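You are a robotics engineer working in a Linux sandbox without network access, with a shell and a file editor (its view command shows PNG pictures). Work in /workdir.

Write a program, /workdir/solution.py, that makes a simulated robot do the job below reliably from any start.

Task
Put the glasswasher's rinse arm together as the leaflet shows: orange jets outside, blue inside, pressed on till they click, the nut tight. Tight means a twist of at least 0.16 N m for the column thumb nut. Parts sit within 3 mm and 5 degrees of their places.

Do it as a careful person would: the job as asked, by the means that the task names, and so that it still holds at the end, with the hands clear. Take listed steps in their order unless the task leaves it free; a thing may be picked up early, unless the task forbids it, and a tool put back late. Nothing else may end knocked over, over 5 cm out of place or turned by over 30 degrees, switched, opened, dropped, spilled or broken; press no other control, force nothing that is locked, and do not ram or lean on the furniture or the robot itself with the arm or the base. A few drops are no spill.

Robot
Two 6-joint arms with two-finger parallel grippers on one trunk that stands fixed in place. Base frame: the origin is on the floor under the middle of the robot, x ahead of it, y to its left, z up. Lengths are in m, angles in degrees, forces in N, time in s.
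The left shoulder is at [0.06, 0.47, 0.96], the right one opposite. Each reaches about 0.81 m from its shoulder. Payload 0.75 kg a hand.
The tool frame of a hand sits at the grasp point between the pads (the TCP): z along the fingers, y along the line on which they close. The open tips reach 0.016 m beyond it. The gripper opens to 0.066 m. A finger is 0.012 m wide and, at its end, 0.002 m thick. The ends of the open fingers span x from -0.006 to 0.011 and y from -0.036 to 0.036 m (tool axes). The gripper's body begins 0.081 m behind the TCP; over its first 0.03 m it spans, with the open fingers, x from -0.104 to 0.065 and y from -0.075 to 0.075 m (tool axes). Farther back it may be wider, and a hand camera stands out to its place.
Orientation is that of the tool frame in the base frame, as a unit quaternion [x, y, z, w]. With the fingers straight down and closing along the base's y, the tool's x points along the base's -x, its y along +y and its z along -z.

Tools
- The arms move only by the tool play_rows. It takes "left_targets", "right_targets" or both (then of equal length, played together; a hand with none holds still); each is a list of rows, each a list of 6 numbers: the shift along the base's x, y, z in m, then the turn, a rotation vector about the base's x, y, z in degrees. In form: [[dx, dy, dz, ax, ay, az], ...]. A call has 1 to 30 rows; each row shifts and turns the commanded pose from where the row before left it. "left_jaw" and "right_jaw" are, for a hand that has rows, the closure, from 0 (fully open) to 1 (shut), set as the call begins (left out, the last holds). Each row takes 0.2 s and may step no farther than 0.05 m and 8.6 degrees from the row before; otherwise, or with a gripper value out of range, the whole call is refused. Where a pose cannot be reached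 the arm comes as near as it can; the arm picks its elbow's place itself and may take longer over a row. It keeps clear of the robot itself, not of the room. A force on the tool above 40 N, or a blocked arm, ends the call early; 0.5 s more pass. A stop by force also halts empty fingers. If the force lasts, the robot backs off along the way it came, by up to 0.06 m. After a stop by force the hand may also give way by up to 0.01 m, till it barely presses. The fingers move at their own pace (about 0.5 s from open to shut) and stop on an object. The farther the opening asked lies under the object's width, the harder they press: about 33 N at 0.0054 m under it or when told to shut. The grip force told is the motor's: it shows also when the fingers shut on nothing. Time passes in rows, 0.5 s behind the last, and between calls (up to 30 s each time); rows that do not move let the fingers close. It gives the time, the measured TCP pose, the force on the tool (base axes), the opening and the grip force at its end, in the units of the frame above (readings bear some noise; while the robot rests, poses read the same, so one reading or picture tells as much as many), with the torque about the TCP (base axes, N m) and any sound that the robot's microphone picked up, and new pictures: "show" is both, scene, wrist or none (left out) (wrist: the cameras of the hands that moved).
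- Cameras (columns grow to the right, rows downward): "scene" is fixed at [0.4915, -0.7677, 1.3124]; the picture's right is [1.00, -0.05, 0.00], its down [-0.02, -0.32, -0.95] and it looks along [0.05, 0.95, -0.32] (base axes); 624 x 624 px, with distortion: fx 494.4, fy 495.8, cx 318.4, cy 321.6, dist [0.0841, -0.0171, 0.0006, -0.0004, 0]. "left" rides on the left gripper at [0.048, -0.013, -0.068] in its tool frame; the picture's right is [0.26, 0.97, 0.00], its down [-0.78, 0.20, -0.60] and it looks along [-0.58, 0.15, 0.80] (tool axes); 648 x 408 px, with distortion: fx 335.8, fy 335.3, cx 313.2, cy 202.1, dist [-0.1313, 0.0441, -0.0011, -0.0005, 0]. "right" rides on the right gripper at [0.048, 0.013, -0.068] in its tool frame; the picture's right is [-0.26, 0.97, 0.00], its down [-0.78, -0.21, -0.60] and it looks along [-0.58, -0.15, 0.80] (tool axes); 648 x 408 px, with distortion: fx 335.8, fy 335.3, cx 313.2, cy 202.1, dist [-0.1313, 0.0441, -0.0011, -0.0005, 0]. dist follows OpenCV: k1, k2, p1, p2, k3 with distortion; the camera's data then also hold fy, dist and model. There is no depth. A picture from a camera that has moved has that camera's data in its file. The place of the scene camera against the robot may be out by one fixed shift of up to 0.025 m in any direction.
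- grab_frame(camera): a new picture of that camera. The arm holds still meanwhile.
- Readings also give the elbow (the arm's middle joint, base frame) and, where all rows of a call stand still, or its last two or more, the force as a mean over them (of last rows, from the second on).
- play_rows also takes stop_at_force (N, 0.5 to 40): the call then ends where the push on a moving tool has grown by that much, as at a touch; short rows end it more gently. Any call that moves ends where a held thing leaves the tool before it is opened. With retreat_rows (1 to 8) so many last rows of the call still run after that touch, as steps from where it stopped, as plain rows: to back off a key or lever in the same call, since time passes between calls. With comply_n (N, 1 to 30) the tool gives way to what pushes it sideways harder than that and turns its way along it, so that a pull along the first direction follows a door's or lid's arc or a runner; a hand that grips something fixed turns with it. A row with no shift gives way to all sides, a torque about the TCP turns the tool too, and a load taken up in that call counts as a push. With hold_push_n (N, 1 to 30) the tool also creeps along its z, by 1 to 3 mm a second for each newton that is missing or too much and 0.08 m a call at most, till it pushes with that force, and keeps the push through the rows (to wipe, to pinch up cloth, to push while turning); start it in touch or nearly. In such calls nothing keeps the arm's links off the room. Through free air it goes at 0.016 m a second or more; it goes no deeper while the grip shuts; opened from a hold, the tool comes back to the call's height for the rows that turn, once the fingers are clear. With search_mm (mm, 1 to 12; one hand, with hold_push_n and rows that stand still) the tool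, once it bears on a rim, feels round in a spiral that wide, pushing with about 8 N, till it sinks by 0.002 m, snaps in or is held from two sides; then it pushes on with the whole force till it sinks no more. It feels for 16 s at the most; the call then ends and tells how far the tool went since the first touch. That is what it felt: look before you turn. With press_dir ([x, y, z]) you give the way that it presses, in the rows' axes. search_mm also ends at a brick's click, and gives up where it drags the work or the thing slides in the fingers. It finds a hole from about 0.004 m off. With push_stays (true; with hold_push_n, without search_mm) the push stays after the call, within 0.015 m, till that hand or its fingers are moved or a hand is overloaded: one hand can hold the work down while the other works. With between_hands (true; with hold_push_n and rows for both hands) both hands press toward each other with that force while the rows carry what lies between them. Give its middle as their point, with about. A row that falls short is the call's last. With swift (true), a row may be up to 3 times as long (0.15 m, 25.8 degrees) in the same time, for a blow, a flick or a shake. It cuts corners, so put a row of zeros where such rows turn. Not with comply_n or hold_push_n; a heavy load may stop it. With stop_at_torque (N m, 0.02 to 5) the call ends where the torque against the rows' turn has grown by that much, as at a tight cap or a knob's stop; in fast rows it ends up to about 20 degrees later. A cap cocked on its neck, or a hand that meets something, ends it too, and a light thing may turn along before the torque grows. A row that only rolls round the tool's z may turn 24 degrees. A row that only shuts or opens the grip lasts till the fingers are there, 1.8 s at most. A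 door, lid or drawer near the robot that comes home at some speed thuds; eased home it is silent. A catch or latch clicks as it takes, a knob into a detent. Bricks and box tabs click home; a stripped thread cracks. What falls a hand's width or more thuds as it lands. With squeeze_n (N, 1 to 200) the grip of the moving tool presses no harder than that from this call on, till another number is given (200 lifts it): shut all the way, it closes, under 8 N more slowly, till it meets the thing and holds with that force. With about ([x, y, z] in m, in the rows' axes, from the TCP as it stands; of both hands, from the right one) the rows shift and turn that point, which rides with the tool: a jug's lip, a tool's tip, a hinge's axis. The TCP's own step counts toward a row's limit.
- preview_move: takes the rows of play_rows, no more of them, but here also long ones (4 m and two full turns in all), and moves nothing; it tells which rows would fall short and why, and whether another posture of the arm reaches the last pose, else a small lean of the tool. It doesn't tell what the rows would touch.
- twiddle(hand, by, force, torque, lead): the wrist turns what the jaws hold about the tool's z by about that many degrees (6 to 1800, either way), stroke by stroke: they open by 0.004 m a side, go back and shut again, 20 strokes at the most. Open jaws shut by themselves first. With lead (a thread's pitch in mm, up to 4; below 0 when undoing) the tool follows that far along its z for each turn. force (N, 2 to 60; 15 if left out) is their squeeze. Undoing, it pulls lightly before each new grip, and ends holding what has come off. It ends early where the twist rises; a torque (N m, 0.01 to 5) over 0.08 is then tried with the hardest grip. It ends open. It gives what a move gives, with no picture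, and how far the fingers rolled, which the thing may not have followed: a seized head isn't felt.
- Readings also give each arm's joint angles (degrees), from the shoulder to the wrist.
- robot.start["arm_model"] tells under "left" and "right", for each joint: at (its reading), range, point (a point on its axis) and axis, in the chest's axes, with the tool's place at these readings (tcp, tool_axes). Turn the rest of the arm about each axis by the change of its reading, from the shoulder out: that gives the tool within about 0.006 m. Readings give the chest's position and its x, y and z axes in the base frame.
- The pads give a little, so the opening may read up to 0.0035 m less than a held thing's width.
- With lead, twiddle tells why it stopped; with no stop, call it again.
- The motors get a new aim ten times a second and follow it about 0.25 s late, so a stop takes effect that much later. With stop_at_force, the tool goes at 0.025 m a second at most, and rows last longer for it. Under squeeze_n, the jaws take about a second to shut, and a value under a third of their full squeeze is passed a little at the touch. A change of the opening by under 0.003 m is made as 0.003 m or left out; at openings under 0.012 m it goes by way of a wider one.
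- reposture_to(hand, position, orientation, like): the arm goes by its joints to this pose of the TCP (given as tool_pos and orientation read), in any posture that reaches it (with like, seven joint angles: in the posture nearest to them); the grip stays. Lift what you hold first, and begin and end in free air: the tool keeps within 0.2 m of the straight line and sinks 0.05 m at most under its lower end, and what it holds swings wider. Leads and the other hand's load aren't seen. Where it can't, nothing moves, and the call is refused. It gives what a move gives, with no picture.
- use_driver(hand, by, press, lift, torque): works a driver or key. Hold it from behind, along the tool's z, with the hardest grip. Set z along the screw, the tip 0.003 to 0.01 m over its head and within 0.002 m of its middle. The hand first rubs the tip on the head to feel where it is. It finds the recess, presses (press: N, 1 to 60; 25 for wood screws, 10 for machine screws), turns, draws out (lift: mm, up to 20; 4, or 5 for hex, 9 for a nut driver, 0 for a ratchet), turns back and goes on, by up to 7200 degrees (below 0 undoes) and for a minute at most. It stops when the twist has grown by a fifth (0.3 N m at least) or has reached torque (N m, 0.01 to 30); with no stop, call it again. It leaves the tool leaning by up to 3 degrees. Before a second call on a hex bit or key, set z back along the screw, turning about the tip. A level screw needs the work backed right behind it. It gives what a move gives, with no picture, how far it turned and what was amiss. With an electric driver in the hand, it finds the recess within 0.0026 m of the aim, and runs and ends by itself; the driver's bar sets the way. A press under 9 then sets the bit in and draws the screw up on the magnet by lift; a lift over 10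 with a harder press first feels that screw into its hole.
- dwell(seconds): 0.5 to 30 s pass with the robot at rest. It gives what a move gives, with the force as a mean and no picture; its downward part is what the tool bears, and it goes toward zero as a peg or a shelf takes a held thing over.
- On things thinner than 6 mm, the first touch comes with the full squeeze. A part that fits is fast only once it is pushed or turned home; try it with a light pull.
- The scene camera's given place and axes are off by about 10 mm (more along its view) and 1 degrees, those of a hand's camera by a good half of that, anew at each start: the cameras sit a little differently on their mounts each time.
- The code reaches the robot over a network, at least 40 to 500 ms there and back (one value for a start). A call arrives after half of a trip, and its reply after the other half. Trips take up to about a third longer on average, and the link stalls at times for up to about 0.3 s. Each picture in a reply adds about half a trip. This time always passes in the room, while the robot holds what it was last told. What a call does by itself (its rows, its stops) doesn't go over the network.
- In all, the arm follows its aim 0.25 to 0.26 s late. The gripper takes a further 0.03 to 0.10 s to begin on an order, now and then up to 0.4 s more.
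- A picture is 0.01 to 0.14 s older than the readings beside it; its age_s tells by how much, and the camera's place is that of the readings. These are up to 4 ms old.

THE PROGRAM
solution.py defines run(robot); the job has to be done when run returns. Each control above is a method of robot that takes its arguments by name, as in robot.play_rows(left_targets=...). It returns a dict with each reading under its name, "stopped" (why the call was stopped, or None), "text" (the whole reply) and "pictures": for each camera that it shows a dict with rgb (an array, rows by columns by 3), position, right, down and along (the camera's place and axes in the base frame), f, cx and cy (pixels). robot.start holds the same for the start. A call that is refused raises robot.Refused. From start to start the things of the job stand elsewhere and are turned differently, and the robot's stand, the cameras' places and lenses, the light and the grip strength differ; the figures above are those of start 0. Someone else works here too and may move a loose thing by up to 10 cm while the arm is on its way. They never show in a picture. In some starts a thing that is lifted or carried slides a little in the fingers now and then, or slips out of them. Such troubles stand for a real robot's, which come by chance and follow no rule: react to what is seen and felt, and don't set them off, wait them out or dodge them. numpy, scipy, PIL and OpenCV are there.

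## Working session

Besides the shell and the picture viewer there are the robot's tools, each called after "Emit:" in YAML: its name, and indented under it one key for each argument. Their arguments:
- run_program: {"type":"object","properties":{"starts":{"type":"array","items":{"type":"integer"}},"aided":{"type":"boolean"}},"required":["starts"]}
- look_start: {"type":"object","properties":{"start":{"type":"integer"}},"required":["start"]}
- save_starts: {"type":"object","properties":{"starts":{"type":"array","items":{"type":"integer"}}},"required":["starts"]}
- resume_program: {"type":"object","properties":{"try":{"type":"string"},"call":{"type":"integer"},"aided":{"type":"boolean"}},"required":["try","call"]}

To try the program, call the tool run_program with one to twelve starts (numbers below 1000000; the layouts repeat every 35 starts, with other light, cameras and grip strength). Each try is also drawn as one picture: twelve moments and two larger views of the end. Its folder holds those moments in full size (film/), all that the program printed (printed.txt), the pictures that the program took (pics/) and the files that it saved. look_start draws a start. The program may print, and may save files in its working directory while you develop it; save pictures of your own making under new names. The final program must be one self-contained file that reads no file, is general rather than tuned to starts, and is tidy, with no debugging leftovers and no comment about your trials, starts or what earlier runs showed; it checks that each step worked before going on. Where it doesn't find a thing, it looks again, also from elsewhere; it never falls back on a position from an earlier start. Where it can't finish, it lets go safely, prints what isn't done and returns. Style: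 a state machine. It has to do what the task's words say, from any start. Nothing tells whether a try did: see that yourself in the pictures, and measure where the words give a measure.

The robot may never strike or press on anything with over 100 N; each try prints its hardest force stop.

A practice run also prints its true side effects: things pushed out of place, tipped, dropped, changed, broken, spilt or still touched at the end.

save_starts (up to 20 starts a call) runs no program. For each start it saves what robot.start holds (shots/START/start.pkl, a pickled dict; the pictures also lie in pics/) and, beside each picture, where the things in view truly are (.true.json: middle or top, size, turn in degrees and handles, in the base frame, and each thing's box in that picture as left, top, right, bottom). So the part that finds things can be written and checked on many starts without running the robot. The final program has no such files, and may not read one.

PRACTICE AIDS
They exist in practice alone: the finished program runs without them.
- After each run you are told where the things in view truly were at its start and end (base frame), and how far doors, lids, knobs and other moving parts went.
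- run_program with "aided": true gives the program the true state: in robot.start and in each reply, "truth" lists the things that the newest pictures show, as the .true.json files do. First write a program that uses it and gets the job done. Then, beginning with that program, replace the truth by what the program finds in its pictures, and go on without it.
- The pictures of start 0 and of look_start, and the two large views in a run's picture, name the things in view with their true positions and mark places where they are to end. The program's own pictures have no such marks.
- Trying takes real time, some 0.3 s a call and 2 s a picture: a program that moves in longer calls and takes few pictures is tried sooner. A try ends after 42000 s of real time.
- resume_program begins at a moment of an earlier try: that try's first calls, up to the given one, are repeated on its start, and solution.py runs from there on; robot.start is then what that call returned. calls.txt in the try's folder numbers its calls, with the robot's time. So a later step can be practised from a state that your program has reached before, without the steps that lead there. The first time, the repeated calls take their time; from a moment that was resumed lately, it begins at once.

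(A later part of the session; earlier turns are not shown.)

```bash
cd /workdir && wc -l src/* && cat src/00_head.py src/10_geometry.py src/20_camera.py src/30_hand.py
```

```text
    16 src/00_head.py
   155 src/10_geometry.py
   123 src/20_camera.py
   184 src/30_hand.py
   182 src/40_calibration.py
   225 src/50_shapes.py
   191 src/60_finding.py
   343 src/70_planning.py
   110 src/75_scene.py
   113 src/80_moving.py
   116 src/85_seeing.py
   481 src/90_job.py
  2239 total
"""Puts the glasswasher's rinse arm together as the leaflet shows."""
import collections
import functools
import itertools
import math

import cv2
import numpy as np
from scipy.optimize import least_squares
from scipy.spatial.transform import Rotation

cv2.setNumThreads(1)
MM = 0.001
DEG = math.pi / 180


# ------------------------------------------------------------------ geometry

UP = np.array([0.0, 0.0, 1.0])
FINGERS_DOWN = np.diag([-1.0, 1.0, -1.0])


def rot_x(a):
    c, s = math.cos(a), math.sin(a)
    return np.array([[1, 0, 0], [0, c, -s], [0, s, c]])


def rot_y(a):
    c, s = math.cos(a), math.sin(a)
    return np.array([[c, 0, s], [0, 1, 0], [-s, 0, c]])


def rot_z(a):
    c, s = math.cos(a), math.sin(a)
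    return np.array([[c, -s, 0], [s, c, 0], [0, 0, 1]])


def rot_of(vector):
    return cv2.Rodrigues(np.asarray(vector, float).reshape(3, 1))[0]


def vector_of(rotation):
    return Rotation.from_matrix(rotation).as_rotvec()


def unit(v):
    return v / (np.linalg.norm(v, axis=-1, keepdims=True) + 1e-12)


def angle_between(a, b):
    return math.acos(np.clip(unit(np.asarray(a, float)) @ unit(np.asarray(b, float)), -1, 1))


def wrap(a):
    return (a + math.pi) % (2 * math.pi) - math.pi


def heading(v):
    return math.atan2(v[1], v[0])


def level(angle):
    return np.array([math.cos(angle), math.sin(angle), 0.0])


def turn_onto(a, b):
    """The smallest rotation that takes direction a to direction b."""
    axis = np.cross(a, b)
    if np.linalg.norm(axis) < 1e-9:
        axis = np.cross(a, [1, 0, 0] if abs(unit(a)[0]) < 0.9 else [0, 1, 0])
    return rot_of(unit(axis) * angle_between(a, b))


def frame(rotation=None, position=(0, 0, 0)):
    pose = np.eye(4)
    if rotation is not None:
        pose[:3, :3] = rotation
    pose[:3, 3] = position
    return pose


def inverse(pose):
    return frame(pose[:3, :3].T, -pose[:3, :3].T @ pose[:3, 3])


def carry(pose, points):
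    return np.asarray(points) @ pose[:3, :3].T + pose[:3, 3]


def shifted(poses, shift):
    moved = np.array(poses, float)
    moved[..., :3, 3] += shift
    return moved


def nudged(pose, step):
    """The pose after a shift (step[:3]) and a turn (step[3:]) about its own origin, both in outer axes."""
    return frame(rot_of(step[3:6]) @ pose[:3, :3], pose[:3, 3] + step[:3])


def step_between(a, b):
    return np.r_[b[:3, 3] - a[:3, 3], vector_of(b[:3, :3] @ a[:3, :3].T)]


def attitude(yaw, pitch=0.0, roll=0.0):
    """Fingers down with the camera looking along yaw, then raised that way by pitch and sideways by roll."""
    return rot_z(yaw) @ rot_y(-pitch) @ rot_x(roll) @ FINGERS_DOWN


def slopes_of(function, x, steps):
    """A function's value and its Jacobian, by forward differences."""
    value = function(x)
    return value, np.stack([(function(x + d) - value) / d.sum() for d in np.diag(steps)], -1)


def newton_step(residuals, x, steps):
    value, slopes = slopes_of(residuals, x, steps)
    return x - steps * np.linalg.lstsq(slopes * steps, value, rcond=None)[0]


# ------------------------------------------------------------------ the arms' kinematics

SHOULDERS = {'left': np.array([0.06, 0.47, 0.96]), 'right': np.array([0.06, -0.47, 0.96])}
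UPPER_ARM = np.array([0.05955, 0.0, 0.3])
FOREARM = 0.3
WRIST_TO_TCP = 0.1998
JOINT_MIN = np.radians([-170, -100, 20, -150, 8, -168])
JOINT_MAX = np.radians([170, 68, 170, 150, 124.5, 168])


def chain(side, q):
    """The tool's pose, and a point on and the direction of each joint's axis."""
    waist = rot_z(q[0])
    upper = waist @ rot_y(q[1])
    fore = upper @ rot_y(q[2])
    rolled = fore @ rot_z(q[3])
    hand = rolled @ rot_y(q[4])
    shoulder = SHOULDERS[side]
    elbow = shoulder + upper @ UPPER_ARM
    wrist = elbow + FOREARM * fore[:, 2]
    tool = frame(hand @ rot_z(q[5]), wrist + WRIST_TO_TCP * hand[:, 2])
    points = np.array([shoulder, shoulder, elbow, elbow, wrist, wrist])
    axes = np.array([UP, upper[:, 1], fore[:, 1], fore[:, 2], hand[:, 1], hand[:, 2]])
    return tool, points, axes


def forward(side, q):
    return chain(side, q)[0]


def jacobian(side, q, point=(0, 0, 0)):
    tool, points, axes = chain(side, q)
    return np.vstack([np.cross(axes, carry(tool, point) - points).T, axes.T])


def solve_joints(side, poses):
    """Elbow-up joint angles for a tool pose or an array of them; NaN where the wrist is out of reach."""
    x, y, z = np.moveaxis(poses[..., :3, 3] - WRIST_TO_TCP * poses[..., :3, 2] - SHOULDERS[side], -1, 0)
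    upper, kink = math.hypot(UPPER_ARM[0], UPPER_ARM[2]), math.atan2(UPPER_ARM[0], UPPER_ARM[2])
    cosine = (x * x + y * y + z * z - upper ** 2 - FOREARM ** 2) / (2 * upper * FOREARM)
    bend = np.arccos(np.where(np.abs(cosine) <= 1, cosine, np.nan))
    waist = np.arctan2(y, x)
    lean = np.arctan2(np.hypot(x, y), z) - np.arctan2(FOREARM * np.sin(bend), upper + FOREARM * cosine)
    cw, sw, cf, sf = (f(a)[..., None] for a in (waist, lean + bend) for f in (np.cos, np.sin))
    outward = cw * poses[..., 0, :3] + sw * poses[..., 1, :3]
    wx, wz = cf * outward - sf * poses[..., 2, :3], sf * outward + cf * poses[..., 2, :3]
    wy = cw * poses[..., 1, :3] - sw * poses[..., 0, :3]
    return np.stack([waist, lean - kink, bend + kink, np.arctan2(wy[..., 2], wx[..., 2]),
                     np.arccos(np.clip(wz[..., 2], -1, 1)), np.arctan2(wz[..., 1], -wz[..., 0])], -1)


# ------------------------------------------------------------------ pictures

OTHER, GREEN, WOOD, PALE, BLUE, ORANGE, RED = range(7)


def colours_of(rgb):
    """The colour of each pixel. Warm tones are pale, wood or orange by their saturation against the top's."""
    hue, saturation, value = cv2.split(cv2.cvtColor(cv2.GaussianBlur(rgb, (0, 0), 1.0), cv2.COLOR_RGB2HSV))
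    warm = (hue >= 7) & (hue <= 32) & (value >= 70)
    wood = np.median(np.r_[saturation[warm & (saturation > 60)][::20], np.full(100, 105)])
    tests = {GREEN: (hue >= 55) & (hue <= 99) & (saturation >= 35) & (value >= 35),
             PALE: (saturation < 0.55 * wood) & (value >= 60),
             WOOD: warm & (saturation <= wood + 38),
             ORANGE: warm,
             BLUE: (hue >= 100) & (hue <= 125) & (saturation >= 70) & (value >= 40),
             RED: ((hue < 7) | (hue >= 170)) & (saturation >= 90) & (value >= 40)}
    return np.select(list(tests.values()), list(tests), OTHER).astype(np.uint8)


class View:
    """A hand camera's picture, with the joint readings and the opening at which it was taken."""

    def __init__(self, hand, picture):
        self.hand = hand
        self.q = hand.q.copy()
        self.opening = hand.opening
        self.rgb = np.ascontiguousarray(picture['rgb'][:, :, :3])
        self.size = np.array(self.rgb.shape[1::-1])
        self.focal = np.array([picture['f'], picture.get('fy', picture['f'])], float)
        self.centre = np.array([picture['cx'], picture['cy']], float)
        self.lens = np.array(picture.get('dist', np.zeros(5)), float)
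        self.locate()

    def locate(self):
        self.tool = self.hand.pose_at(self.q)
        self.camera = self.tool @ self.hand.mount

    @property
    def eye(self):
        return self.camera[:3, 3]

    def hidden(self):
        return finger_mask(self, 3)

    def colours(self):
        return colours_of(self.rgb)

    def tones(self):
        return cv2.GaussianBlur(self.rgb.astype(np.int16) * 16, (0, 0), 0.6)

    def grain(self):
        """The edges' directions as vectors of twice their angle, blurred, with weak and strong edges nearly alike."""
        gx, gy = (cv2.Sobel(self.tones, cv2.CV_32F, *order, scale=1 / 128) for order in ((1, 0), (0, 1)))
        doubled = np.dstack([(gx * gx - gy * gy).sum(2), 2 * (gx * gy).sum(2)])
        power = np.linalg.norm(doubled, axis=2, keepdims=True)
        doubled *= (self.hidden == 0)[..., None] * 1000 / (power + 150)
        return cv2.GaussianBlur(doubled, (0, 0), 1.5).astype(np.int16)

    def pixels(self, local):
        """Pixels of points in camera axes; far outside the picture for points that the lens can't see."""
        depth = np.maximum(local[..., 2], 1e-4)
        x, y = local[..., 0] / depth, local[..., 1] / depth
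        r2 = x * x + y * y
        shrink = np.sqrt(np.minimum(1, 2.6 / (r2 + 1e-12)))
        x, y, r2 = x * shrink, y * shrink, np.minimum(r2, 2.6)
        k1, k2, p1, p2, k3 = self.lens
        radial = 1 + r2 * (k1 + r2 * (k2 + r2 * k3))
        bent = np.stack([x * radial + 2 * p1 * x * y + p2 * (r2 + 2 * x * x),
                         y * radial + p1 * (r2 + 2 * y * y) + 2 * p2 * x * y], -1)
        return bent * self.focal + self.centre

    def project(self, points):
        return self.pixels((np.asarray(points) - self.eye) @ self.camera[:3, :3])

    def local_rays(self, uv):
        matrix = np.array([[self.focal[0], 0, self.centre[0]], [0, self.focal[1], self.centre[1]], [0, 0, 1]])
        flat = cv2.undistortPointsIter(np.asarray(uv, float).reshape(-1, 1, 2), matrix, self.lens,
                                       None, None, (cv2.TERM_CRITERIA_COUNT, 12, 0)).reshape(-1, 2)
        return np.c_[flat, np.ones(len(flat))]

    def on_plane(self, uv, height):
        rays = self.local_rays(uv) @ self.camera[:3, :3].T
        return self.eye + rays * ((height - self.eye[2]) / np.minimum(rays[:, 2], -1e-3))[:, None]

    def inside(self, uv, margin=2):
        return np.all((uv >= margin) & (uv <= self.size - 1 - margin), -1)


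def sample(image, uv):
    """Bilinear samples of an image at an array of pixels."""
    flat = np.asarray(uv, np.float32).reshape(-1, 2)
    count = len(flat)
    grid = np.zeros((count // 1000 + 1, 1000, 2), np.float32)
    grid.reshape(-1, 2)[:count] = flat
    values = cv2.remap(image, grid, None, cv2.INTER_LINEAR, borderMode=cv2.BORDER_REPLICATE)
    return values.reshape((-1,) + image.shape[2:])[:count].reshape(uv.shape[:-1] + image.shape[2:])


def edge_strengths(view, uv, normals, reach):
    """How sharply the colour changes along each normal, at whole pixels from -reach to reach."""
    across = np.arange(-reach - 0.5, reach + 1)[None, :, None] * normals[:, None, :]
    along = (normals[:, ::-1] * [-1, 1])[:, None, :]
    colours = sum(sample(view.tones, uv[:, None, :] + across + k * along) for k in (-1.2, 0, 1.2)) / 48
    return np.linalg.norm(np.diff(colours, axis=1), axis=2)


def nearest_edges(strengths, spread):
    """Per row the offset of the strongest edge near the middle, and its strength."""
    reach = strengths.shape[1] // 2
    inner = strengths[:, 1:-1]
    peaks = (inner >= strengths[:, :-2]) & (inner >= strengths[:, 2:])
    offsets = np.arange(1 - reach, reach)
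    best = (np.sqrt(inner) * peaks * np.exp(-0.5 * (offsets / spread) ** 2)).argmax(1)
    rows = np.arange(len(best))
    a, b, c = (strengths[rows, best + k] for k in range(3))
    fraction = np.clip(0.5 * (c - a) / np.maximum(2 * b - a - c, 1e-6), -0.5, 0.5)
    return offsets[best] + fraction, b * peaks[rows, best]


# ------------------------------------------------------------------ one arm with its hand and camera

FULL_OPENING = 0.066
# Each joint rests somewhere in a band round its command: friction sets the width, weight the middle.
LAG_HALF_BAND = np.radians([0.12, 0.55, 0.42, 0.2, 0.21, 0.18])
LAG_MIDDLE = np.radians([0.0, -0.7, -0.35, 0.0, -0.1, 0.0])
LAG_PER_TORQUE = np.radians([0.25, 0.3, 0.34, 1.6, 0.65, 2.2])
SAG_AT_REST = np.radians([0.0, -0.6, -0.33, 0.0, -0.1, 0.0])
ROW_TURN = 8.2 * DEG
ROLL_TURN = 23 * DEG


def nominal_mount(side):
    s = 1 if side == 'left' else -1
    axes = np.array([[0.2565 * s, 0.9665, 0], [-0.776, 0.2058 * s, -0.5965], [-0.5765, 0.153 * s, 0.8026]]).T
    return frame(Rotation.from_matrix(axes).as_matrix(), [0.0475, -0.013 * s, -0.0675])


class Hand:
    """Takes true poses in the base frame and turns them into rows for the robot."""

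    def __init__(self, rig, side, start):
        self.rig, self.side = rig, side
        self.set_errors(np.zeros(15))
        self.read(start)
        self.middle = LAG_MIDDLE.copy()
        self.sense = np.zeros(6)
        self.load = None
        self.recover_command()

    def set_errors(self, errors):
        """Six joint offsets, the shift of the arm's foot, and the shift and turn of the camera on its mount."""
        self.errors = np.array(errors)
        self.mount = nominal_mount(self.side) @ frame(rot_of(errors[12:15]), errors[9:12])

    def read(self, reply):
        q = np.radians(reply[self.side + '_joint angles'])[[0, 1, 3, 4, 5, 6]]
        if self.side == 'left':
            q = q * [-1, 1, 1, -1, 1, -1]
        told = frame(Rotation.from_quat(reply[self.side + '_orientation']).as_matrix(), reply[self.side + '_tool_pos'])
        weights = np.array([1 / (0.08 * MM)] * 3 + [1 / (0.05 * DEG)] * 3)
        system = np.vstack([jacobian(self.side, q) * weights[:, None], np.eye(6) / (0.035 * DEG)])
        misfit = np.r_[step_between(forward(self.side, q), told) * weights, np.zeros(6)]
        self.q = q + np.linalg.lstsq(system, misfit, rcond=None)[0]
        self.opening = float(reply[self.side + '_gripper_width'])
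        self.grip_force = float(reply[self.side + '_gripper_force'])
        self.force = np.array(reply[self.side + '_force'], float)
        _, points, axes = chain(self.side, self.q)
        self.torques = np.cross(axes, points[4] - points) @ self.force + axes @ reply[self.side + '_moment']

    def recover_command(self):
        """Works out from the motors' torques where the robot holds its command, as after a stop."""
        self.command = self.q + SAG_AT_REST - LAG_PER_TORQUE * self.torques

    def pose_at(self, q):
        return shifted(forward(self.side, q + self.errors[:6]), self.errors[6:9])

    @property
    def pose(self):
        return self.pose_at(self.q)

    def joints_for(self, poses):
        """Joint readings at which the tool truly has a pose, or each of some poses; NaN where out of reach."""
        q = solve_joints(self.side, shifted(poses, -self.errors[6:9])) - self.errors[:6]
        return np.where(np.all((q >= JOINT_MIN) & (q <= JOINT_MAX), -1, keepdims=True), q, np.nan)

    def commands_along(self, path):
        """Commands that make the joints follow a path, allowing for the friction band of each."""
        commands, last = [], self.q
        lag = self.command - self.q
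        for q in path:
            moving = np.abs(q - last) > 0.05 * DEG
            self.sense = np.where(moving, np.sign(q - last), self.sense)
            lag = np.where(moving, self.middle + self.sense * LAG_HALF_BAND, lag)
            last = np.where(moving, q, last)
            commands.append(last + lag)
        return commands

    def rows_for(self, commands):
        """Rows through the commands, split where a step is too long, with the command that each row ends on."""
        rows, ends, last = [], [], self.command
        for command in commands:
            turn = ROLL_TURN if np.allclose(command[:5], last[:5]) else 8.5 * DEG
            for pieces in itertools.count(1):
                qs = np.linspace(last, command, pieces + 1)
                poses = [forward(self.side, q) for q in qs]
                steps = np.array([step_between(a, b) for a, b in zip(poses, poses[1:])])
                if np.linalg.norm(steps[:, :3], axis=1).max() < 0.048 and \
                        np.linalg.norm(steps[:, 3:], axis=1).max() < turn:
                    break
            rows += [[*map(float, s[:3]), *map(float, np.degrees(s[3:]))] for s in steps]
            ends += list(qs[1:])
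            last = command
        return rows, ends

    def learn_lag(self, before):
        """Follows the middle of each friction band, from the joints that have just moved in free air."""
        moved = (self.q - before) * self.sense > 0.2 * DEG
        seen = self.command - self.q - self.sense * LAG_HALF_BAND
        self.middle = np.where(moved, self.middle + 0.5 * (seen - self.middle), self.middle)

    def path_by_joints(self, goal, start=None, speed=0.2):
        start = self.q if start is None else start
        marks = [self.pose_at(q) for q in np.linspace(start, goal, 7)]
        steps = np.array([step_between(a, b) for a, b in zip(marks, marks[1:])])
        rows = 6 * max(np.linalg.norm(steps[:, :3], axis=1).max() / (0.2 * speed),
                       np.linalg.norm(steps[:, 3:], axis=1).max() / (0.95 * ROW_TURN))
        return list(np.linspace(start, goal, max(1, math.ceil(rows)) + 1)[1:])

    def path_straight(self, goal, start=None, speed=0.1):
        """Joint readings along a straight move of the tool; None if any of it is out of reach."""
        start = self.pose if start is None else start
        step = step_between(start, goal)
        rows = max(1, math.ceil(max(np.linalg.norm(step[:3]) / (0.2 * speed), np.linalg.norm(step[3:]) / ROW_TURN)))
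        path = [self.joints_for(nudged(start, step * (k + 1) / rows)) for k in range(rows)]
        return None if np.isnan(path).any() else path


class Rig:
    """The robot's two arms: sends their calls and keeps their readings."""

    def __init__(self, robot):
        self.robot = robot
        self.reply = robot.start
        self.clicks = 0
        self.hands = {side: Hand(self, side, robot.start) for side in SHOULDERS}

    def call(self, control, **arguments):
        self.reply = getattr(self.robot, control)(**arguments)
        self.clicks += any(word in str(self.reply.get('heard')) for word in ('snap', 'click'))
        for hand in self.hands.values():
            if hand.side + '_tool_pos' in self.reply:
                hand.read(self.reply)
        return self.reply

    def view(self, hand):
        return View(hand, self.reply['pictures'][hand.side])

    def fell_short(self):
        return bool(self.reply.get('stopped')) or 'out of reach' in self.reply['text']

    def play(self, commands, openings=None, rest=0, look=False, **options):
        """Plays each hand's commands (a dict by hand) together; False if the robot ended the move early."""
        plans = {hand: hand.rows_for(path) for hand, path in commands.items()}
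        length = max(len(rows) for rows, _ in plans.values()) + rest
        for first in range(0, length, 30):
            count = min(30, length - first)
            arguments = dict(options)
            for hand, (rows, ends) in plans.items():
                arguments[hand.side + '_targets'] = (rows[first:first + count] + [[0.0] * 6] * count)[:count]
                if openings and hand in openings:
                    arguments[hand.side + '_jaw'] = float(np.clip(1 - openings[hand] / FULL_OPENING, 0, 1))
            if look and first + count == length:
                arguments['show'] = 'wrist'
            self.call('play_rows', **arguments)
            if self.fell_short():
                for hand in plans:
                    hand.recover_command()
                return False
            for hand, (_, ends) in plans.items():
                if ends:
                    hand.command = ends[min(first + count, len(ends)) - 1]
        return True

    def take_command(self, hand):
        """Tells the robot anew where to hold a hand, so that both agree on it. Only in free air."""
        tool = forward(hand.side, hand.command)
        try:
            self.call('reposture_to', hand=hand.side, position=tool[:3, 3].tolist(),
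                      orientation=Rotation.from_matrix(tool[:3, :3]).as_quat().tolist(),
                      like=list(self.reply[hand.side + '_joint angles']))
        except self.robot.Refused:
            hand.recover_command()

    def follow(self, paths, free=True, **options):
        """Moves each hand's joints along its path (a dict by hand)."""
        before = {hand: (path[-2] if len(path) > 1 else hand.q) for hand, path in paths.items() if path}
        done = self.play({hand: hand.commands_along(path) for hand, path in paths.items()}, **options)
        if done and free:
            for hand, q in before.items():
                hand.learn_lag(q)
        return done
```

```bash
cd /workdir && cat src/90_job.py
```

```text
# ------------------------------------------------------------------ the job

PECKS = np.array([(0, 0, 0), (0, 0, 0), (1.3, 0, 0), (-1.3, 0, 0), (0, 1.3, 0), (0, -1.3, 0)]) * MM
ARM_PLAY = 3 * DEG
PRESS_POINT = np.array([3.4, 0, 15.7]) * MM
TIGHT_TWIST = 0.26
MOST_SETBACKS = 8


def aligned(tool, hold, axis, place):
    """The tool's pose, turned as little as need be, that has the held part at a place and along an axis."""
    axes = turn_onto((tool @ hold)[:3, 2], axis) @ tool[:3, :3]
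    return frame(axes, place - axes @ hold[:3, 3])


def squared(shape, hold):
    """A part's pose in the tool frame, once the closing pads have brought it to the middle and squared it up."""
    axis = hold[:3, 2]
    axes = turn_onto(axis, axis * ([0, 1, 0] if abs(axis[1]) > 0.7 else [1, 0, 1])) @ hold[:3, :3]
    middle = UP * 0.016 * (shape is ARM)
    hold = frame(axes, carry(hold, middle) * [1, 0, 1] - axes @ middle)
    return hold @ FLIP if GRIPS[shape].flips and hold[2, 2] > 0 else hold


def fit_to_mount(load):
    """Whether a part is held so that it can go onto its seat, the fingertips staying clear of what is under it."""
    shape, hold = load.part.shape, load.hold
    tips = carry(inverse(hold), np.vstack(both_fingers(FINGER_TIP, load.opening)))
    if shape is NUT and abs(hold[0, 3]) > 2.2 * MM:
        return False
    return bool(GRIPS[shape].mountable(hold, (4 if shape is NUT else 8) * DEG)) and tips[:, 2].min() > shape.low - 2 * MM


class Job(Mover):
    """The state machine. Each state is a method that returns the next state, or None at the end."""

    def __init__(self, robot):
        super().__init__(Rig(robot))
        self.hands = list(self.rig.hands.values())
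        self.part = self.hand = self.planner = self.choice = None
        self.surveys = self.inspections = 0

    # ---- getting to know the place

    def survey(self):
        """Both cameras look over the board; their pictures calibrate the arms and show where the parts lie."""
        self.surveys += 1
        if self.surveys > 3:
            return self.finish
        views = []
        for hand in self.hands:
            self.rig.take_command(hand)
        for pair in SURVEY:
            tools = [frame(attitude(*np.radians(p[3:])), p[:3] + UP * 0.01 * (self.surveys - 1)) for p in pair]
            goals = {hand: hand.joints_for(tool) for hand, tool in zip(self.hands, tools)}
            paths = {hand: hand.path_by_joints(q) for hand, q in goals.items() if not np.isnan(q).any()}
            if paths and self.rig.follow(paths, rest=2, look=True):
                views += [self.rig.view(hand) for hand in paths]
        misfit, matches = calibrate(self.hands, views) if len(views) >= 12 else (math.inf, 0)
        board = Board.find(views) if misfit < 2.5 and matches > 100 else None
        if board is None:
            for hand in self.hands:
                hand.set_errors(np.zeros(15))
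            return self.survey
        scene = self.scene = Scene(self.hands, board)
        for part in sorted(scene.parts, key=lambda part: -part.shape.radius * (part.shape is not NUT)):
            find_again(part, views, scene)
        scene.lay_ground(clutter_heights(views, board, scene.things()))
        return self.choose

    def choose(self):
        """Turns to the next part in the leaflet's order; of two jets alike, to the easier one."""
        scene = self.scene
        todo = [part for part in scene.parts if not part.done]
        if not todo:
            return self.inspect
        alike = [part for part in todo if part.name == todo[0].name and part.pose is not None and not part.mounted]
        self.part = todo[0]
        if len(alike) > 1 and not self.part.mounted:
            self.part = min(alike, key=lambda part: scene.planner(part).pick(part.pose, roughly=True).cost)
        if self.part.mounted:
            return self.verify
        if self.part.pose is None:
            return self.seek
        return self.stand_column if self.part is scene.column else self.look_closely

    def look_at(self, point, distance, earlier=(), hands=None, near=None, opening=FULL_OPENING):
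        obstacles = self.scene.obstacles()
        hand, q = look_pose(hands or self.hands, obstacles, point, distance, [view.eye for view in earlier], near)
        if hand is None:
            hand, q = look_pose(self.hands, obstacles, point, distance + 0.05, [view.eye for view in earlier])
        if hand is None:
            return []
        self.hand = hand
        return [self.travel(hand, q, look=True, opening=opening)]

    def seek(self):
        """Looks for a part that isn't where it was: round that place first, then all over the board and beside it."""
        part, scene = self.part, self.scene
        sweep = carry(scene.board.pose, [(x, y, 0) for x in (-0.28, -0.14, 0, 0.14, 0.3) for y in (-0.12, 0.06)])
        if part.pose is not None:
            last = part.pose[:3, 3] * [1, 1, 0] + UP * BOARD
            sweep = [last, last, last] + sorted(sweep, key=lambda point: np.linalg.norm(point - last))
        part.pose, views = None, []
        for point in sweep:
            views += self.look_at(point, WIDE, views)
            if views and find_again(part, views[-4:], scene):
                return self.choose
        raise Setback(f'the {part.name} is nowhere to be seen')

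    def look_closely(self):
        part, scene = self.part, self.scene
        choice = scene.planner(part, roughly=True).pick(part.pose, roughly=True)
        near = choice.hand.joints_for(hover_over(choice.tool)) if np.isfinite(choice.cost) else None
        views = self.look_at(middle_of(part), CLOSE, hands=None if near is None else [choice.hand], near=near)
        if not (views and find_again(part, views, scene)):
            views += self.look_at(middle_of(part), CLOSE + 0.03, views)
            if not (views and find_again(part, views, scene)):
                return self.seek
        return self.pick

    # ---- taking and carrying

    def grasp(self, choice):
        """Closes the fingers on the current part; False if it isn't as expected from near."""
        part, hand = self.part, choice.hand
        self.hand = hand
        view = self.travel(hand, hand.joints_for(hover_over(choice.tool)), look=True, opening=choice.opening)
        fit = fit_from_near(part, view, self.scene)
        if fit.score < 0.45:
            return False
        tool = fit.pose @ inverse(part.pose) @ choice.tool
        part.pose = fit.pose
        point = choice.hold[:3, 3] * (part.shape not in (ARM, COLUMN))
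        self.glide(hand, shifted(tool, UP * 9 * MM))
        self.settle(hand, shifted(tool, UP * 9 * MM), 1.5 * MM, point)
        self.glide(hand, tool, 0.025, free=False)
        self.settle(hand, tool, 0.8 * MM, point, 3)
        hold = inverse(hand.pose) @ part.pose
        self.set_jaws(hand, 0)
        if abs(hand.opening - choice.width + 1.2 * MM) > 2.2 * MM:
            raise Setback(f'the fingers missed the {part.name}')
        if part.shape is not COLUMN:
            hand.load = Load(part, squared(part.shape, hold), hand.opening)
        return True

    def release(self, opening, rise):
        """Lets go and draws the hand up; returns its view from there."""
        hand = self.hand
        hand.load = None
        self.set_jaws(hand, opening)
        path = hand.path_straight(shifted(hand.pose, UP * rise)) or hand.path_by_joints(lifted(hand.q, rise / 0.4))
        return self.follow(hand, path, look=True)

    def stand_column(self):
        """The column is too heavy to lift. If it overhangs the board or stands too far off, it is slid."""
        column, scene = self.part, self.scene
        views = self.look_at(middle_of(column), CLOSE + 0.04, hands=self.hands[:1])
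        if not (views and find_again(column, views, scene)):
            return self.seek
        shift = (scene.best_stand() - column.pose[:3, 3]) * [1, 1, 0]
        if np.linalg.norm(shift) < 12 * MM or column.moves >= 2:
            column.pose = frame(None, column.pose[:3, 3])
            column.done = True
            return self.choose
        choice = plan_slide(self.hands, scene.obstacles(column), column.pose, shift)
        if not np.isfinite(choice.cost) or not self.grasp(choice):
            column.moves += 1
            raise Setback('the column could not be gripped')
        hand, boss = self.hand, UP * 0.028
        stand = frame(None, (column.pose[:3, 3] + shift) * [1, 1, 0] + UP * BOARD)
        goal = shifted(hand.pose, carry(stand, boss) - carry(column.pose, boss))
        column.moves += 1
        self.glide(hand, goal, 0.03, free=False)
        self.settle(hand, goal, 4 * MM, tries=3)
        self.relax(hand)
        column.pose = shifted(stand, (hand.pose - goal)[:3, 3] * [1, 1, 0])
        self.release(FULL_OPENING, 0.06)
        return self.stand_column

    def pick(self):
        part = self.part
        self.planner = self.scene.planner(part)
        choice = self.planner.pick(part.pose)
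        if not np.isfinite(choice.cost):
            raise Setback(f'no hand can take the {part.name} where it lies')
        if not self.grasp(choice):
            raise Setback(f'the {part.name} is not where it was')
        hand = self.hand
        self.glide(hand, shifted(hand.pose, UP * 10 * MM))
        fit_in_hand(hand.load, self.glide(hand, hover_over(choice.tool), look=True))
        return self.carry

    def carry(self):
        """Decides, by how the part lies in the hand, whether it goes onto its seat or is laid down first."""
        part, load = self.part, self.hand.load
        self.choice = self.planner.place(self.hand, load.hold, load.opening + 1.2 * MM, fit_to_mount(load))
        if self.choice is None or not np.isfinite(self.choice.cost):
            raise Setback(f'there is no place to bring the {part.name}')
        if self.choice.seat is None:
            return self.lay_down
        return {JET: self.set_jet, NUT: self.set_nut}.get(part.shape, self.thread_on)

    def lay_down(self):
        part, hand, choice = self.part, self.hand, self.choice
        stage, load = choice.tool @ choice.hold, hand.load
        fit_in_hand(load, self.travel(hand, hand.joints_for(hover_over(choice.tool)), look=True))
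        tool = aligned(choice.tool, load.hold, stage[:3, 2], stage[:3, 3])
        self.glide(hand, shifted(tool, UP * 9 * MM))
        self.lower(hand, tool, (3 * MM, -1.5 * MM), load.hold[:3, 3])
        part.pose = plain(part.shape, self.scene.board.rest(part.shape, hand.pose @ load.hold))
        self.release(choice.opening + 4 * MM, 0.035)
        part.moves += 1
        if part.moves > 3:
            raise Setback(f'the {part.name} keeps lying awkwardly')
        return self.look_closely

    def look_over_seat(self, tool, seat):
        """Holds the part beside and above its seat and brings both up to date; False if the hold won't do any more."""
        hand = self.hand
        view = self.travel(hand, hand.joints_for(seat.lookout(hand, tool, self.part.shape)), look=True)
        fit_in_hand(hand.load, view)
        if not (fit_arm if self.part.shape is JET else fit_column)(view, self.scene):
            raise Setback(f'the seat of the {self.part.name} is not where it was')
        return fit_to_mount(hand.load) and angle_between((tool @ hand.load.hold)[:3, 2], UP) < 12 * DEG

    # ---- mounting

    def thread_on(self):
        """Slides the ring, the arm or the collar down the column."""
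        part, hand, choice = self.part, self.hand, self.choice
        if not self.look_over_seat(choice.tool, choice.seat):
            return self.carry
        hold, slide = hand.load.hold, choice.seat.slide
        point = hold[:3, 3]
        tool = aligned(choice.tool, hold, UP, self.scene.on_column(part.shape)[:3, 3])
        self.glide(hand, shifted(tool, UP * (slide + 7 * MM)))
        self.settle(hand, shifted(tool, UP * (slide + 7 * MM)), 1 * MM, point)
        height = self.lower(hand, tool, np.r_[np.arange(slide - 7 * MM, 3 * MM, -8 * MM), -1 * MM], point)
        if height > slide - 16 * MM:
            self.glide(hand, shifted(tool, UP * (slide + 10 * MM)), free=False)
            raise Setback(f'the {part.name} caught on the stud')
        self.relax(hand)
        part.pose, part.mounted = hand.pose @ hold, True
        self.scene.restack()
        return functools.partial(self.verify, self.release(choice.opening, 0.045))

    def set_jet(self):
        """Puts a jet over its spigot and presses it on."""
        part, hand, scene, choice = self.part, self.hand, self.scene, self.choice
        x, tool, seat = choice.seat.spigot, choice.tool, choice.seat
        for peck in PECKS:
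            if not self.look_over_seat(tool, seat):
                return self.carry
            hold, place = hand.load.hold, scene.on_arm(x)[:3, 3]
            point, outward = hold[:3, 3], unit((place - scene.arm.pose[:3, 3]) * [1, 1, 0])
            if np.linalg.norm((place - carry(tool, point))[:2]) > 12 * MM:
                return self.carry
            tool = aligned(tool, hold, UP + outward * 0.6 * ARM_PLAY, place + peck)
            sunk = scene.on_column(ARM)[2, 3] + SEAT_HEIGHTS[JET] - abs(x) * ARM_PLAY - place[2]
            above = shifted(tool, UP * (seat.slide + 5 * MM))
            self.glide(hand, shifted(above, UP * 6 * MM))
            self.glide(hand, above, 0.025)
            self.settle(hand, above, 0.6 * MM, point)
            heights = np.arange(seat.slide - 3 * MM, sunk - 8 * MM, -4 * MM)
            if self.lower(hand, tool, heights, point) < sunk + 5 * MM:
                part.spigot, part.mounted = x, True
                part.clicked = self.press(point, outward)
                scene.restack()
                return functools.partial(self.verify, self.release(choice.opening, 0.03))
            self.glide(hand, shifted(above, UP * 6 * MM), free=False)
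        raise Setback(f'the {part.name} would not go over its spigot')

    def press(self, point, outward):
        """Presses ever harder on the jet till it clicks. Far out the push leans inward, lest the column tip."""
        hand, clicks = self.hand, self.rig.clicks
        outer = abs(self.part.spigot) > 0.1
        start, top = hand.q + hand.middle + hand.sense * LAG_HALF_BAND, None
        for force in range(9, 31, 3):
            push = -force * UP - outward * outer * 0.6 * max(0, force - 10)
            self.send(hand, [start + self.pushing(hand, push, point)], rest=2)
            height = carry(hand.pose, point)[2]
            top = height if top is None else top
            if self.rig.clicks > clicks or height < top - 7 * MM:
                break
        self.send(hand, [start])
        self.relax(hand)
        return self.rig.clicks > clicks

    def press_home(self):
        """Presses with shut fingertips on a jet that sits on its spigot but has not clicked."""
        part, scene = self.part, self.scene
        tip = carry(part.pose, UP * JET.high)
        choice = plan_touch(self.hands, scene.obstacles(part), tip, PRESS_POINT)
        if not np.isfinite(choice.cost):
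            raise Setback(f'no hand can press on the {part.name}')
        hand = self.hand = choice.hand
        view = self.travel(hand, hand.joints_for(hover_over(choice.tool)), look=True, opening=0.04)
        if not fit_arm(view, scene):
            raise Setback('the rinse arm is not where it was')
        tool = shifted(choice.tool, carry(part.pose, UP * JET.high) - tip)
        self.set_jaws(hand, 0)
        self.glide(hand, shifted(tool, UP * 7 * MM))
        self.settle(hand, shifted(tool, UP * 7 * MM), 1 * MM, PRESS_POINT)
        self.lower(hand, tool, np.arange(0, -21, -4) * MM, PRESS_POINT)
        part.clicked = self.press(PRESS_POINT, unit((tip - scene.arm.pose[:3, 3]) * [1, 1, 0]))
        self.glide(hand, hover_over(tool), free=False)
        if not part.clicked:
            raise Setback(f'the {part.name} has not clicked')
        return self.verify

    def set_nut(self):
        """Sets the nut on the stud and gives it its first turn before letting go."""
        part, hand, choice = self.part, self.hand, self.choice
        for peck in PECKS:
            if not self.look_over_seat(choice.tool, choice.seat):
                return self.carry
            point, slide = hand.load.hold[:3, 3], choice.seat.slide
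            axes = attitude(heading(-choice.tool[:3, 0]))
            tool = frame(axes, self.scene.on_column(NUT)[:3, 3] + 0.8 * peck - axes @ point)
            above = shifted(tool, UP * (slide + 4 * MM))
            self.glide(hand, shifted(above, UP * 6 * MM))
            self.glide(hand, above, 0.025)
            self.settle(hand, above, 0.5 * MM, point)
            if self.lower(hand, tool, np.array([2, -2, -5]) * MM, point) < 2.5 * MM:
                self.roll(hand, STROKE[1])
                self.relax(hand)
                before = hand.pose
                self.glide(hand, shifted(before, UP * 6 * MM), 0.025, free=False)
                if hand.pose[2, 3] < before[2, 3] + 3 * MM:
                    self.relax(hand)
                    part.pose, part.mounted = plain(NUT, hand.pose @ hand.load.hold), True
                    part.turned = STROKE[1] - STROKE[0]
                    hand.load = None
                    return self.screw_nut
            self.glide(hand, shifted(above, UP * 8 * MM), free=False)
        raise Setback('the thumb nut would not start on its thread')

    def regrip_nut(self, squeeze, push):
        """Opens, rolls back and grips the nut anew from straight above; returns the command without the push."""
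        nut, hand = self.part, self.hand
        self.set_jaws(hand, 0.043)
        view = self.roll(hand, STROKE[0], look=True)
        fit = Fit(NUT, nut.pose, freedom(1.5 * MM, rise=1.5 * MM), [view], reaches=(8, 5, 3, 3))
        if fit.score < 0.4:
            raise Setback('the thumb nut is not where it was')
        nut.pose = fit.pose
        self.settle(hand, frame(attitude(heading(-hand.pose[:3, 0])), nut.pose[:3, 3] + UP * 5 * MM), 0.8 * MM)
        self.set_jaws(hand, 0, squeeze)
        if abs(hand.opening - 0.0286) > 2.5 * MM:
            raise Setback('the fingers missed the thumb nut')
        free = hand.command.copy()
        self.send(hand, [free + self.pushing(hand, -push * UP)])
        return free

    def screw_nut(self):
        """Runs the nut down stroke by stroke; near its seat in short turns, till the twist says that it is tight."""
        nut, hand = self.part, self.hand
        idle, rising = [], False
        while not nut.clicked:
            travel = nut.turned / (2 * math.pi) * THREAD_PITCH
            if travel > NUT_TRAVEL + 5 * MM:
                nut.turned = 0
                raise Setback('the thumb nut does not come tight')
            far = travel < NUT_TRAVEL - 4 * MM
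            free = self.regrip_nut(*((15, 4) if far else (200, 10)))
            start = hand.q[5]
            while hand.command[5] < STROKE[1] - DEG and not nut.clicked:
                self.roll(hand, min(STROKE[1], hand.command[5] + (110 if far else 7 if rising else 20) * DEG))
                twist = -hand.torques[5] - min(np.median(idle + [0.05]), 0.12)
                if twist > 0.75 * TIGHT_TWIST:
                    self.send(hand, [])
                    twist = (twist - hand.torques[5] - min(np.median(idle + [0.05]), 0.12)) / 2
                rising |= twist > 0.08 and not far
                idle += [] if rising else [-hand.torques[5]]
                nut.clicked = twist > TIGHT_TWIST
            nut.turned += hand.q[5] - start
            nut.pose = shifted(nut.pose, -UP * THREAD_PITCH * (hand.q[5] - start) / (2 * math.pi))
            self.send(hand, [np.r_[free[:5], hand.q[5]]])
        return functools.partial(self.verify, self.release(0.05, 0.04))

    # ---- checking

    def verify(self, view=None):
        """Makes sure that the part is on its seat; takes it as loose again if it isn't seen there from two sides."""
        part, scene = self.part, self.scene
        views = [view] if view else []
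        for attempt in range(3):
            if attempt or not views:
                views += self.look_at(middle_of(part), CLOSE, views)
            if not views:
                continue
            if part.shape in (ARM, JET) and not fit_arm(views[-1], scene):
                continue
            if part.shape is ARM or seen_in_place(part, views[-1], scene):
                if part.shape in (JET, NUT) and not part.clicked:
                    return self.press_home if part.shape is JET else self.reach_nut
                part.done = True
                return self.choose
        part.mounted = part.clicked = False
        raise Setback(f'the {part.name} is not on its seat')

    def reach_nut(self):
        """Comes back over a nut that is on its thread but not yet tight."""
        nut = self.part
        tools = np.array([frame(attitude(yaw), nut.pose[:3, 3] + UP * 0.04) for yaw in TURNS])
        options = [(hand, q) for hand in self.hands for q in hand.joints_for(tools) if not np.isnan(q).any()]
        if not options:
            raise Setback('no hand can turn the thumb nut')
        hand, q = min(options, key=lambda option: abs(option[1][5] - STROKE[0]) + posture_costs(option[1]))
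        self.hand = hand
        fit_column(self.travel(hand, q, look=True, opening=0.05), self.scene)
        self.glide(hand, frame(hand.pose_at(q)[:3, :3], nut.pose[:3, 3] + UP * 7 * MM), 0.04)
        return self.screw_nut

    def inspect(self):
        """A last look at the whole: whatever is missing from it is taken up again."""
        scene = self.scene
        self.inspections += 1
        doubted = [part for part in scene.parts if part.shape in (JET, NUT)]
        for view in self.look_at(middle_of(scene.arm), WIDE):
            if fit_arm(view, scene):
                doubted = [part for part in doubted if not seen_in_place(part, view, scene)]
        if not doubted or self.inspections > 2:
            return self.finish
        for part in doubted:
            part.done = False
        return self.choose

    def recover(self, setback):
        """Gets the hand into free air and goes on from what is then known, or gives up on a part that keeps failing."""
        print(f'Setback: {setback}.')
        part, hand = self.part, self.hand
        part.setbacks += 1
        if hand is not None:
            if hand.load and (hand.opening < hand.load.opening - 4 * MM or part.mounted):
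                part.pose = hand.pose @ hand.load.hold
                hand.load = None
            if not hand.load:
                self.rig.play({hand: []}, {hand: min(FULL_OPENING, hand.opening + 0.012)}, rest=2, squeeze_n=200)
            rise = max(0.015, 1.02 - hand.pose[2, 3]) + (0.02 if hand.load else 0)
            path = hand.path_straight(shifted(hand.pose, UP * rise)) or hand.path_by_joints(lifted(hand.q, rise / 0.4))
            self.rig.follow({hand: path}, free=False)
            self.rig.take_command(hand)
            if hand.load:
                return self.put_aside if part.setbacks % 2 == 0 or part.setbacks >= MOST_SETBACKS else self.carry
        if part.pose is not None and not part.mounted and part.shape is not COLUMN:
            part.pose = plain(part.shape, self.scene.board.rest(part.shape, part.pose))
        return self.finish if part.setbacks >= MOST_SETBACKS else self.choose

    def put_aside(self):
        """Lays the load down, so that the hand is free to look."""
        load = self.hand.load
        self.choice = self.planner.place(self.hand, load.hold, load.opening + 1.2 * MM, may_mount=False)
        if self.choice is None or not np.isfinite(self.choice.cost) or self.part.setbacks > MOST_SETBACKS + 1:
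            return self.finish
        return self.lay_down

    def finish(self):
        """Takes both hands clear and says what isn't done."""
        if self.scene is None:
            print('Not done: the parts board was not found, so nothing is put together.')
            return None
        for hand in self.hands:
            try:
                self.park(hand)
            except Setback as setback:
                print(f'Not parked: {setback}.')
        missing = [part.name for part in self.scene.parts if not part.done]
        print('Not done: ' + ', '.join(missing) + '.' if missing else 'The rinse arm is put together.')
        return None


def run(robot):
    job = Job(robot)
    state = job.survey
    while state is not None:
        try:
            state = state()
        except Setback as setback:
            state = functools.partial(job.recover, setback)
```

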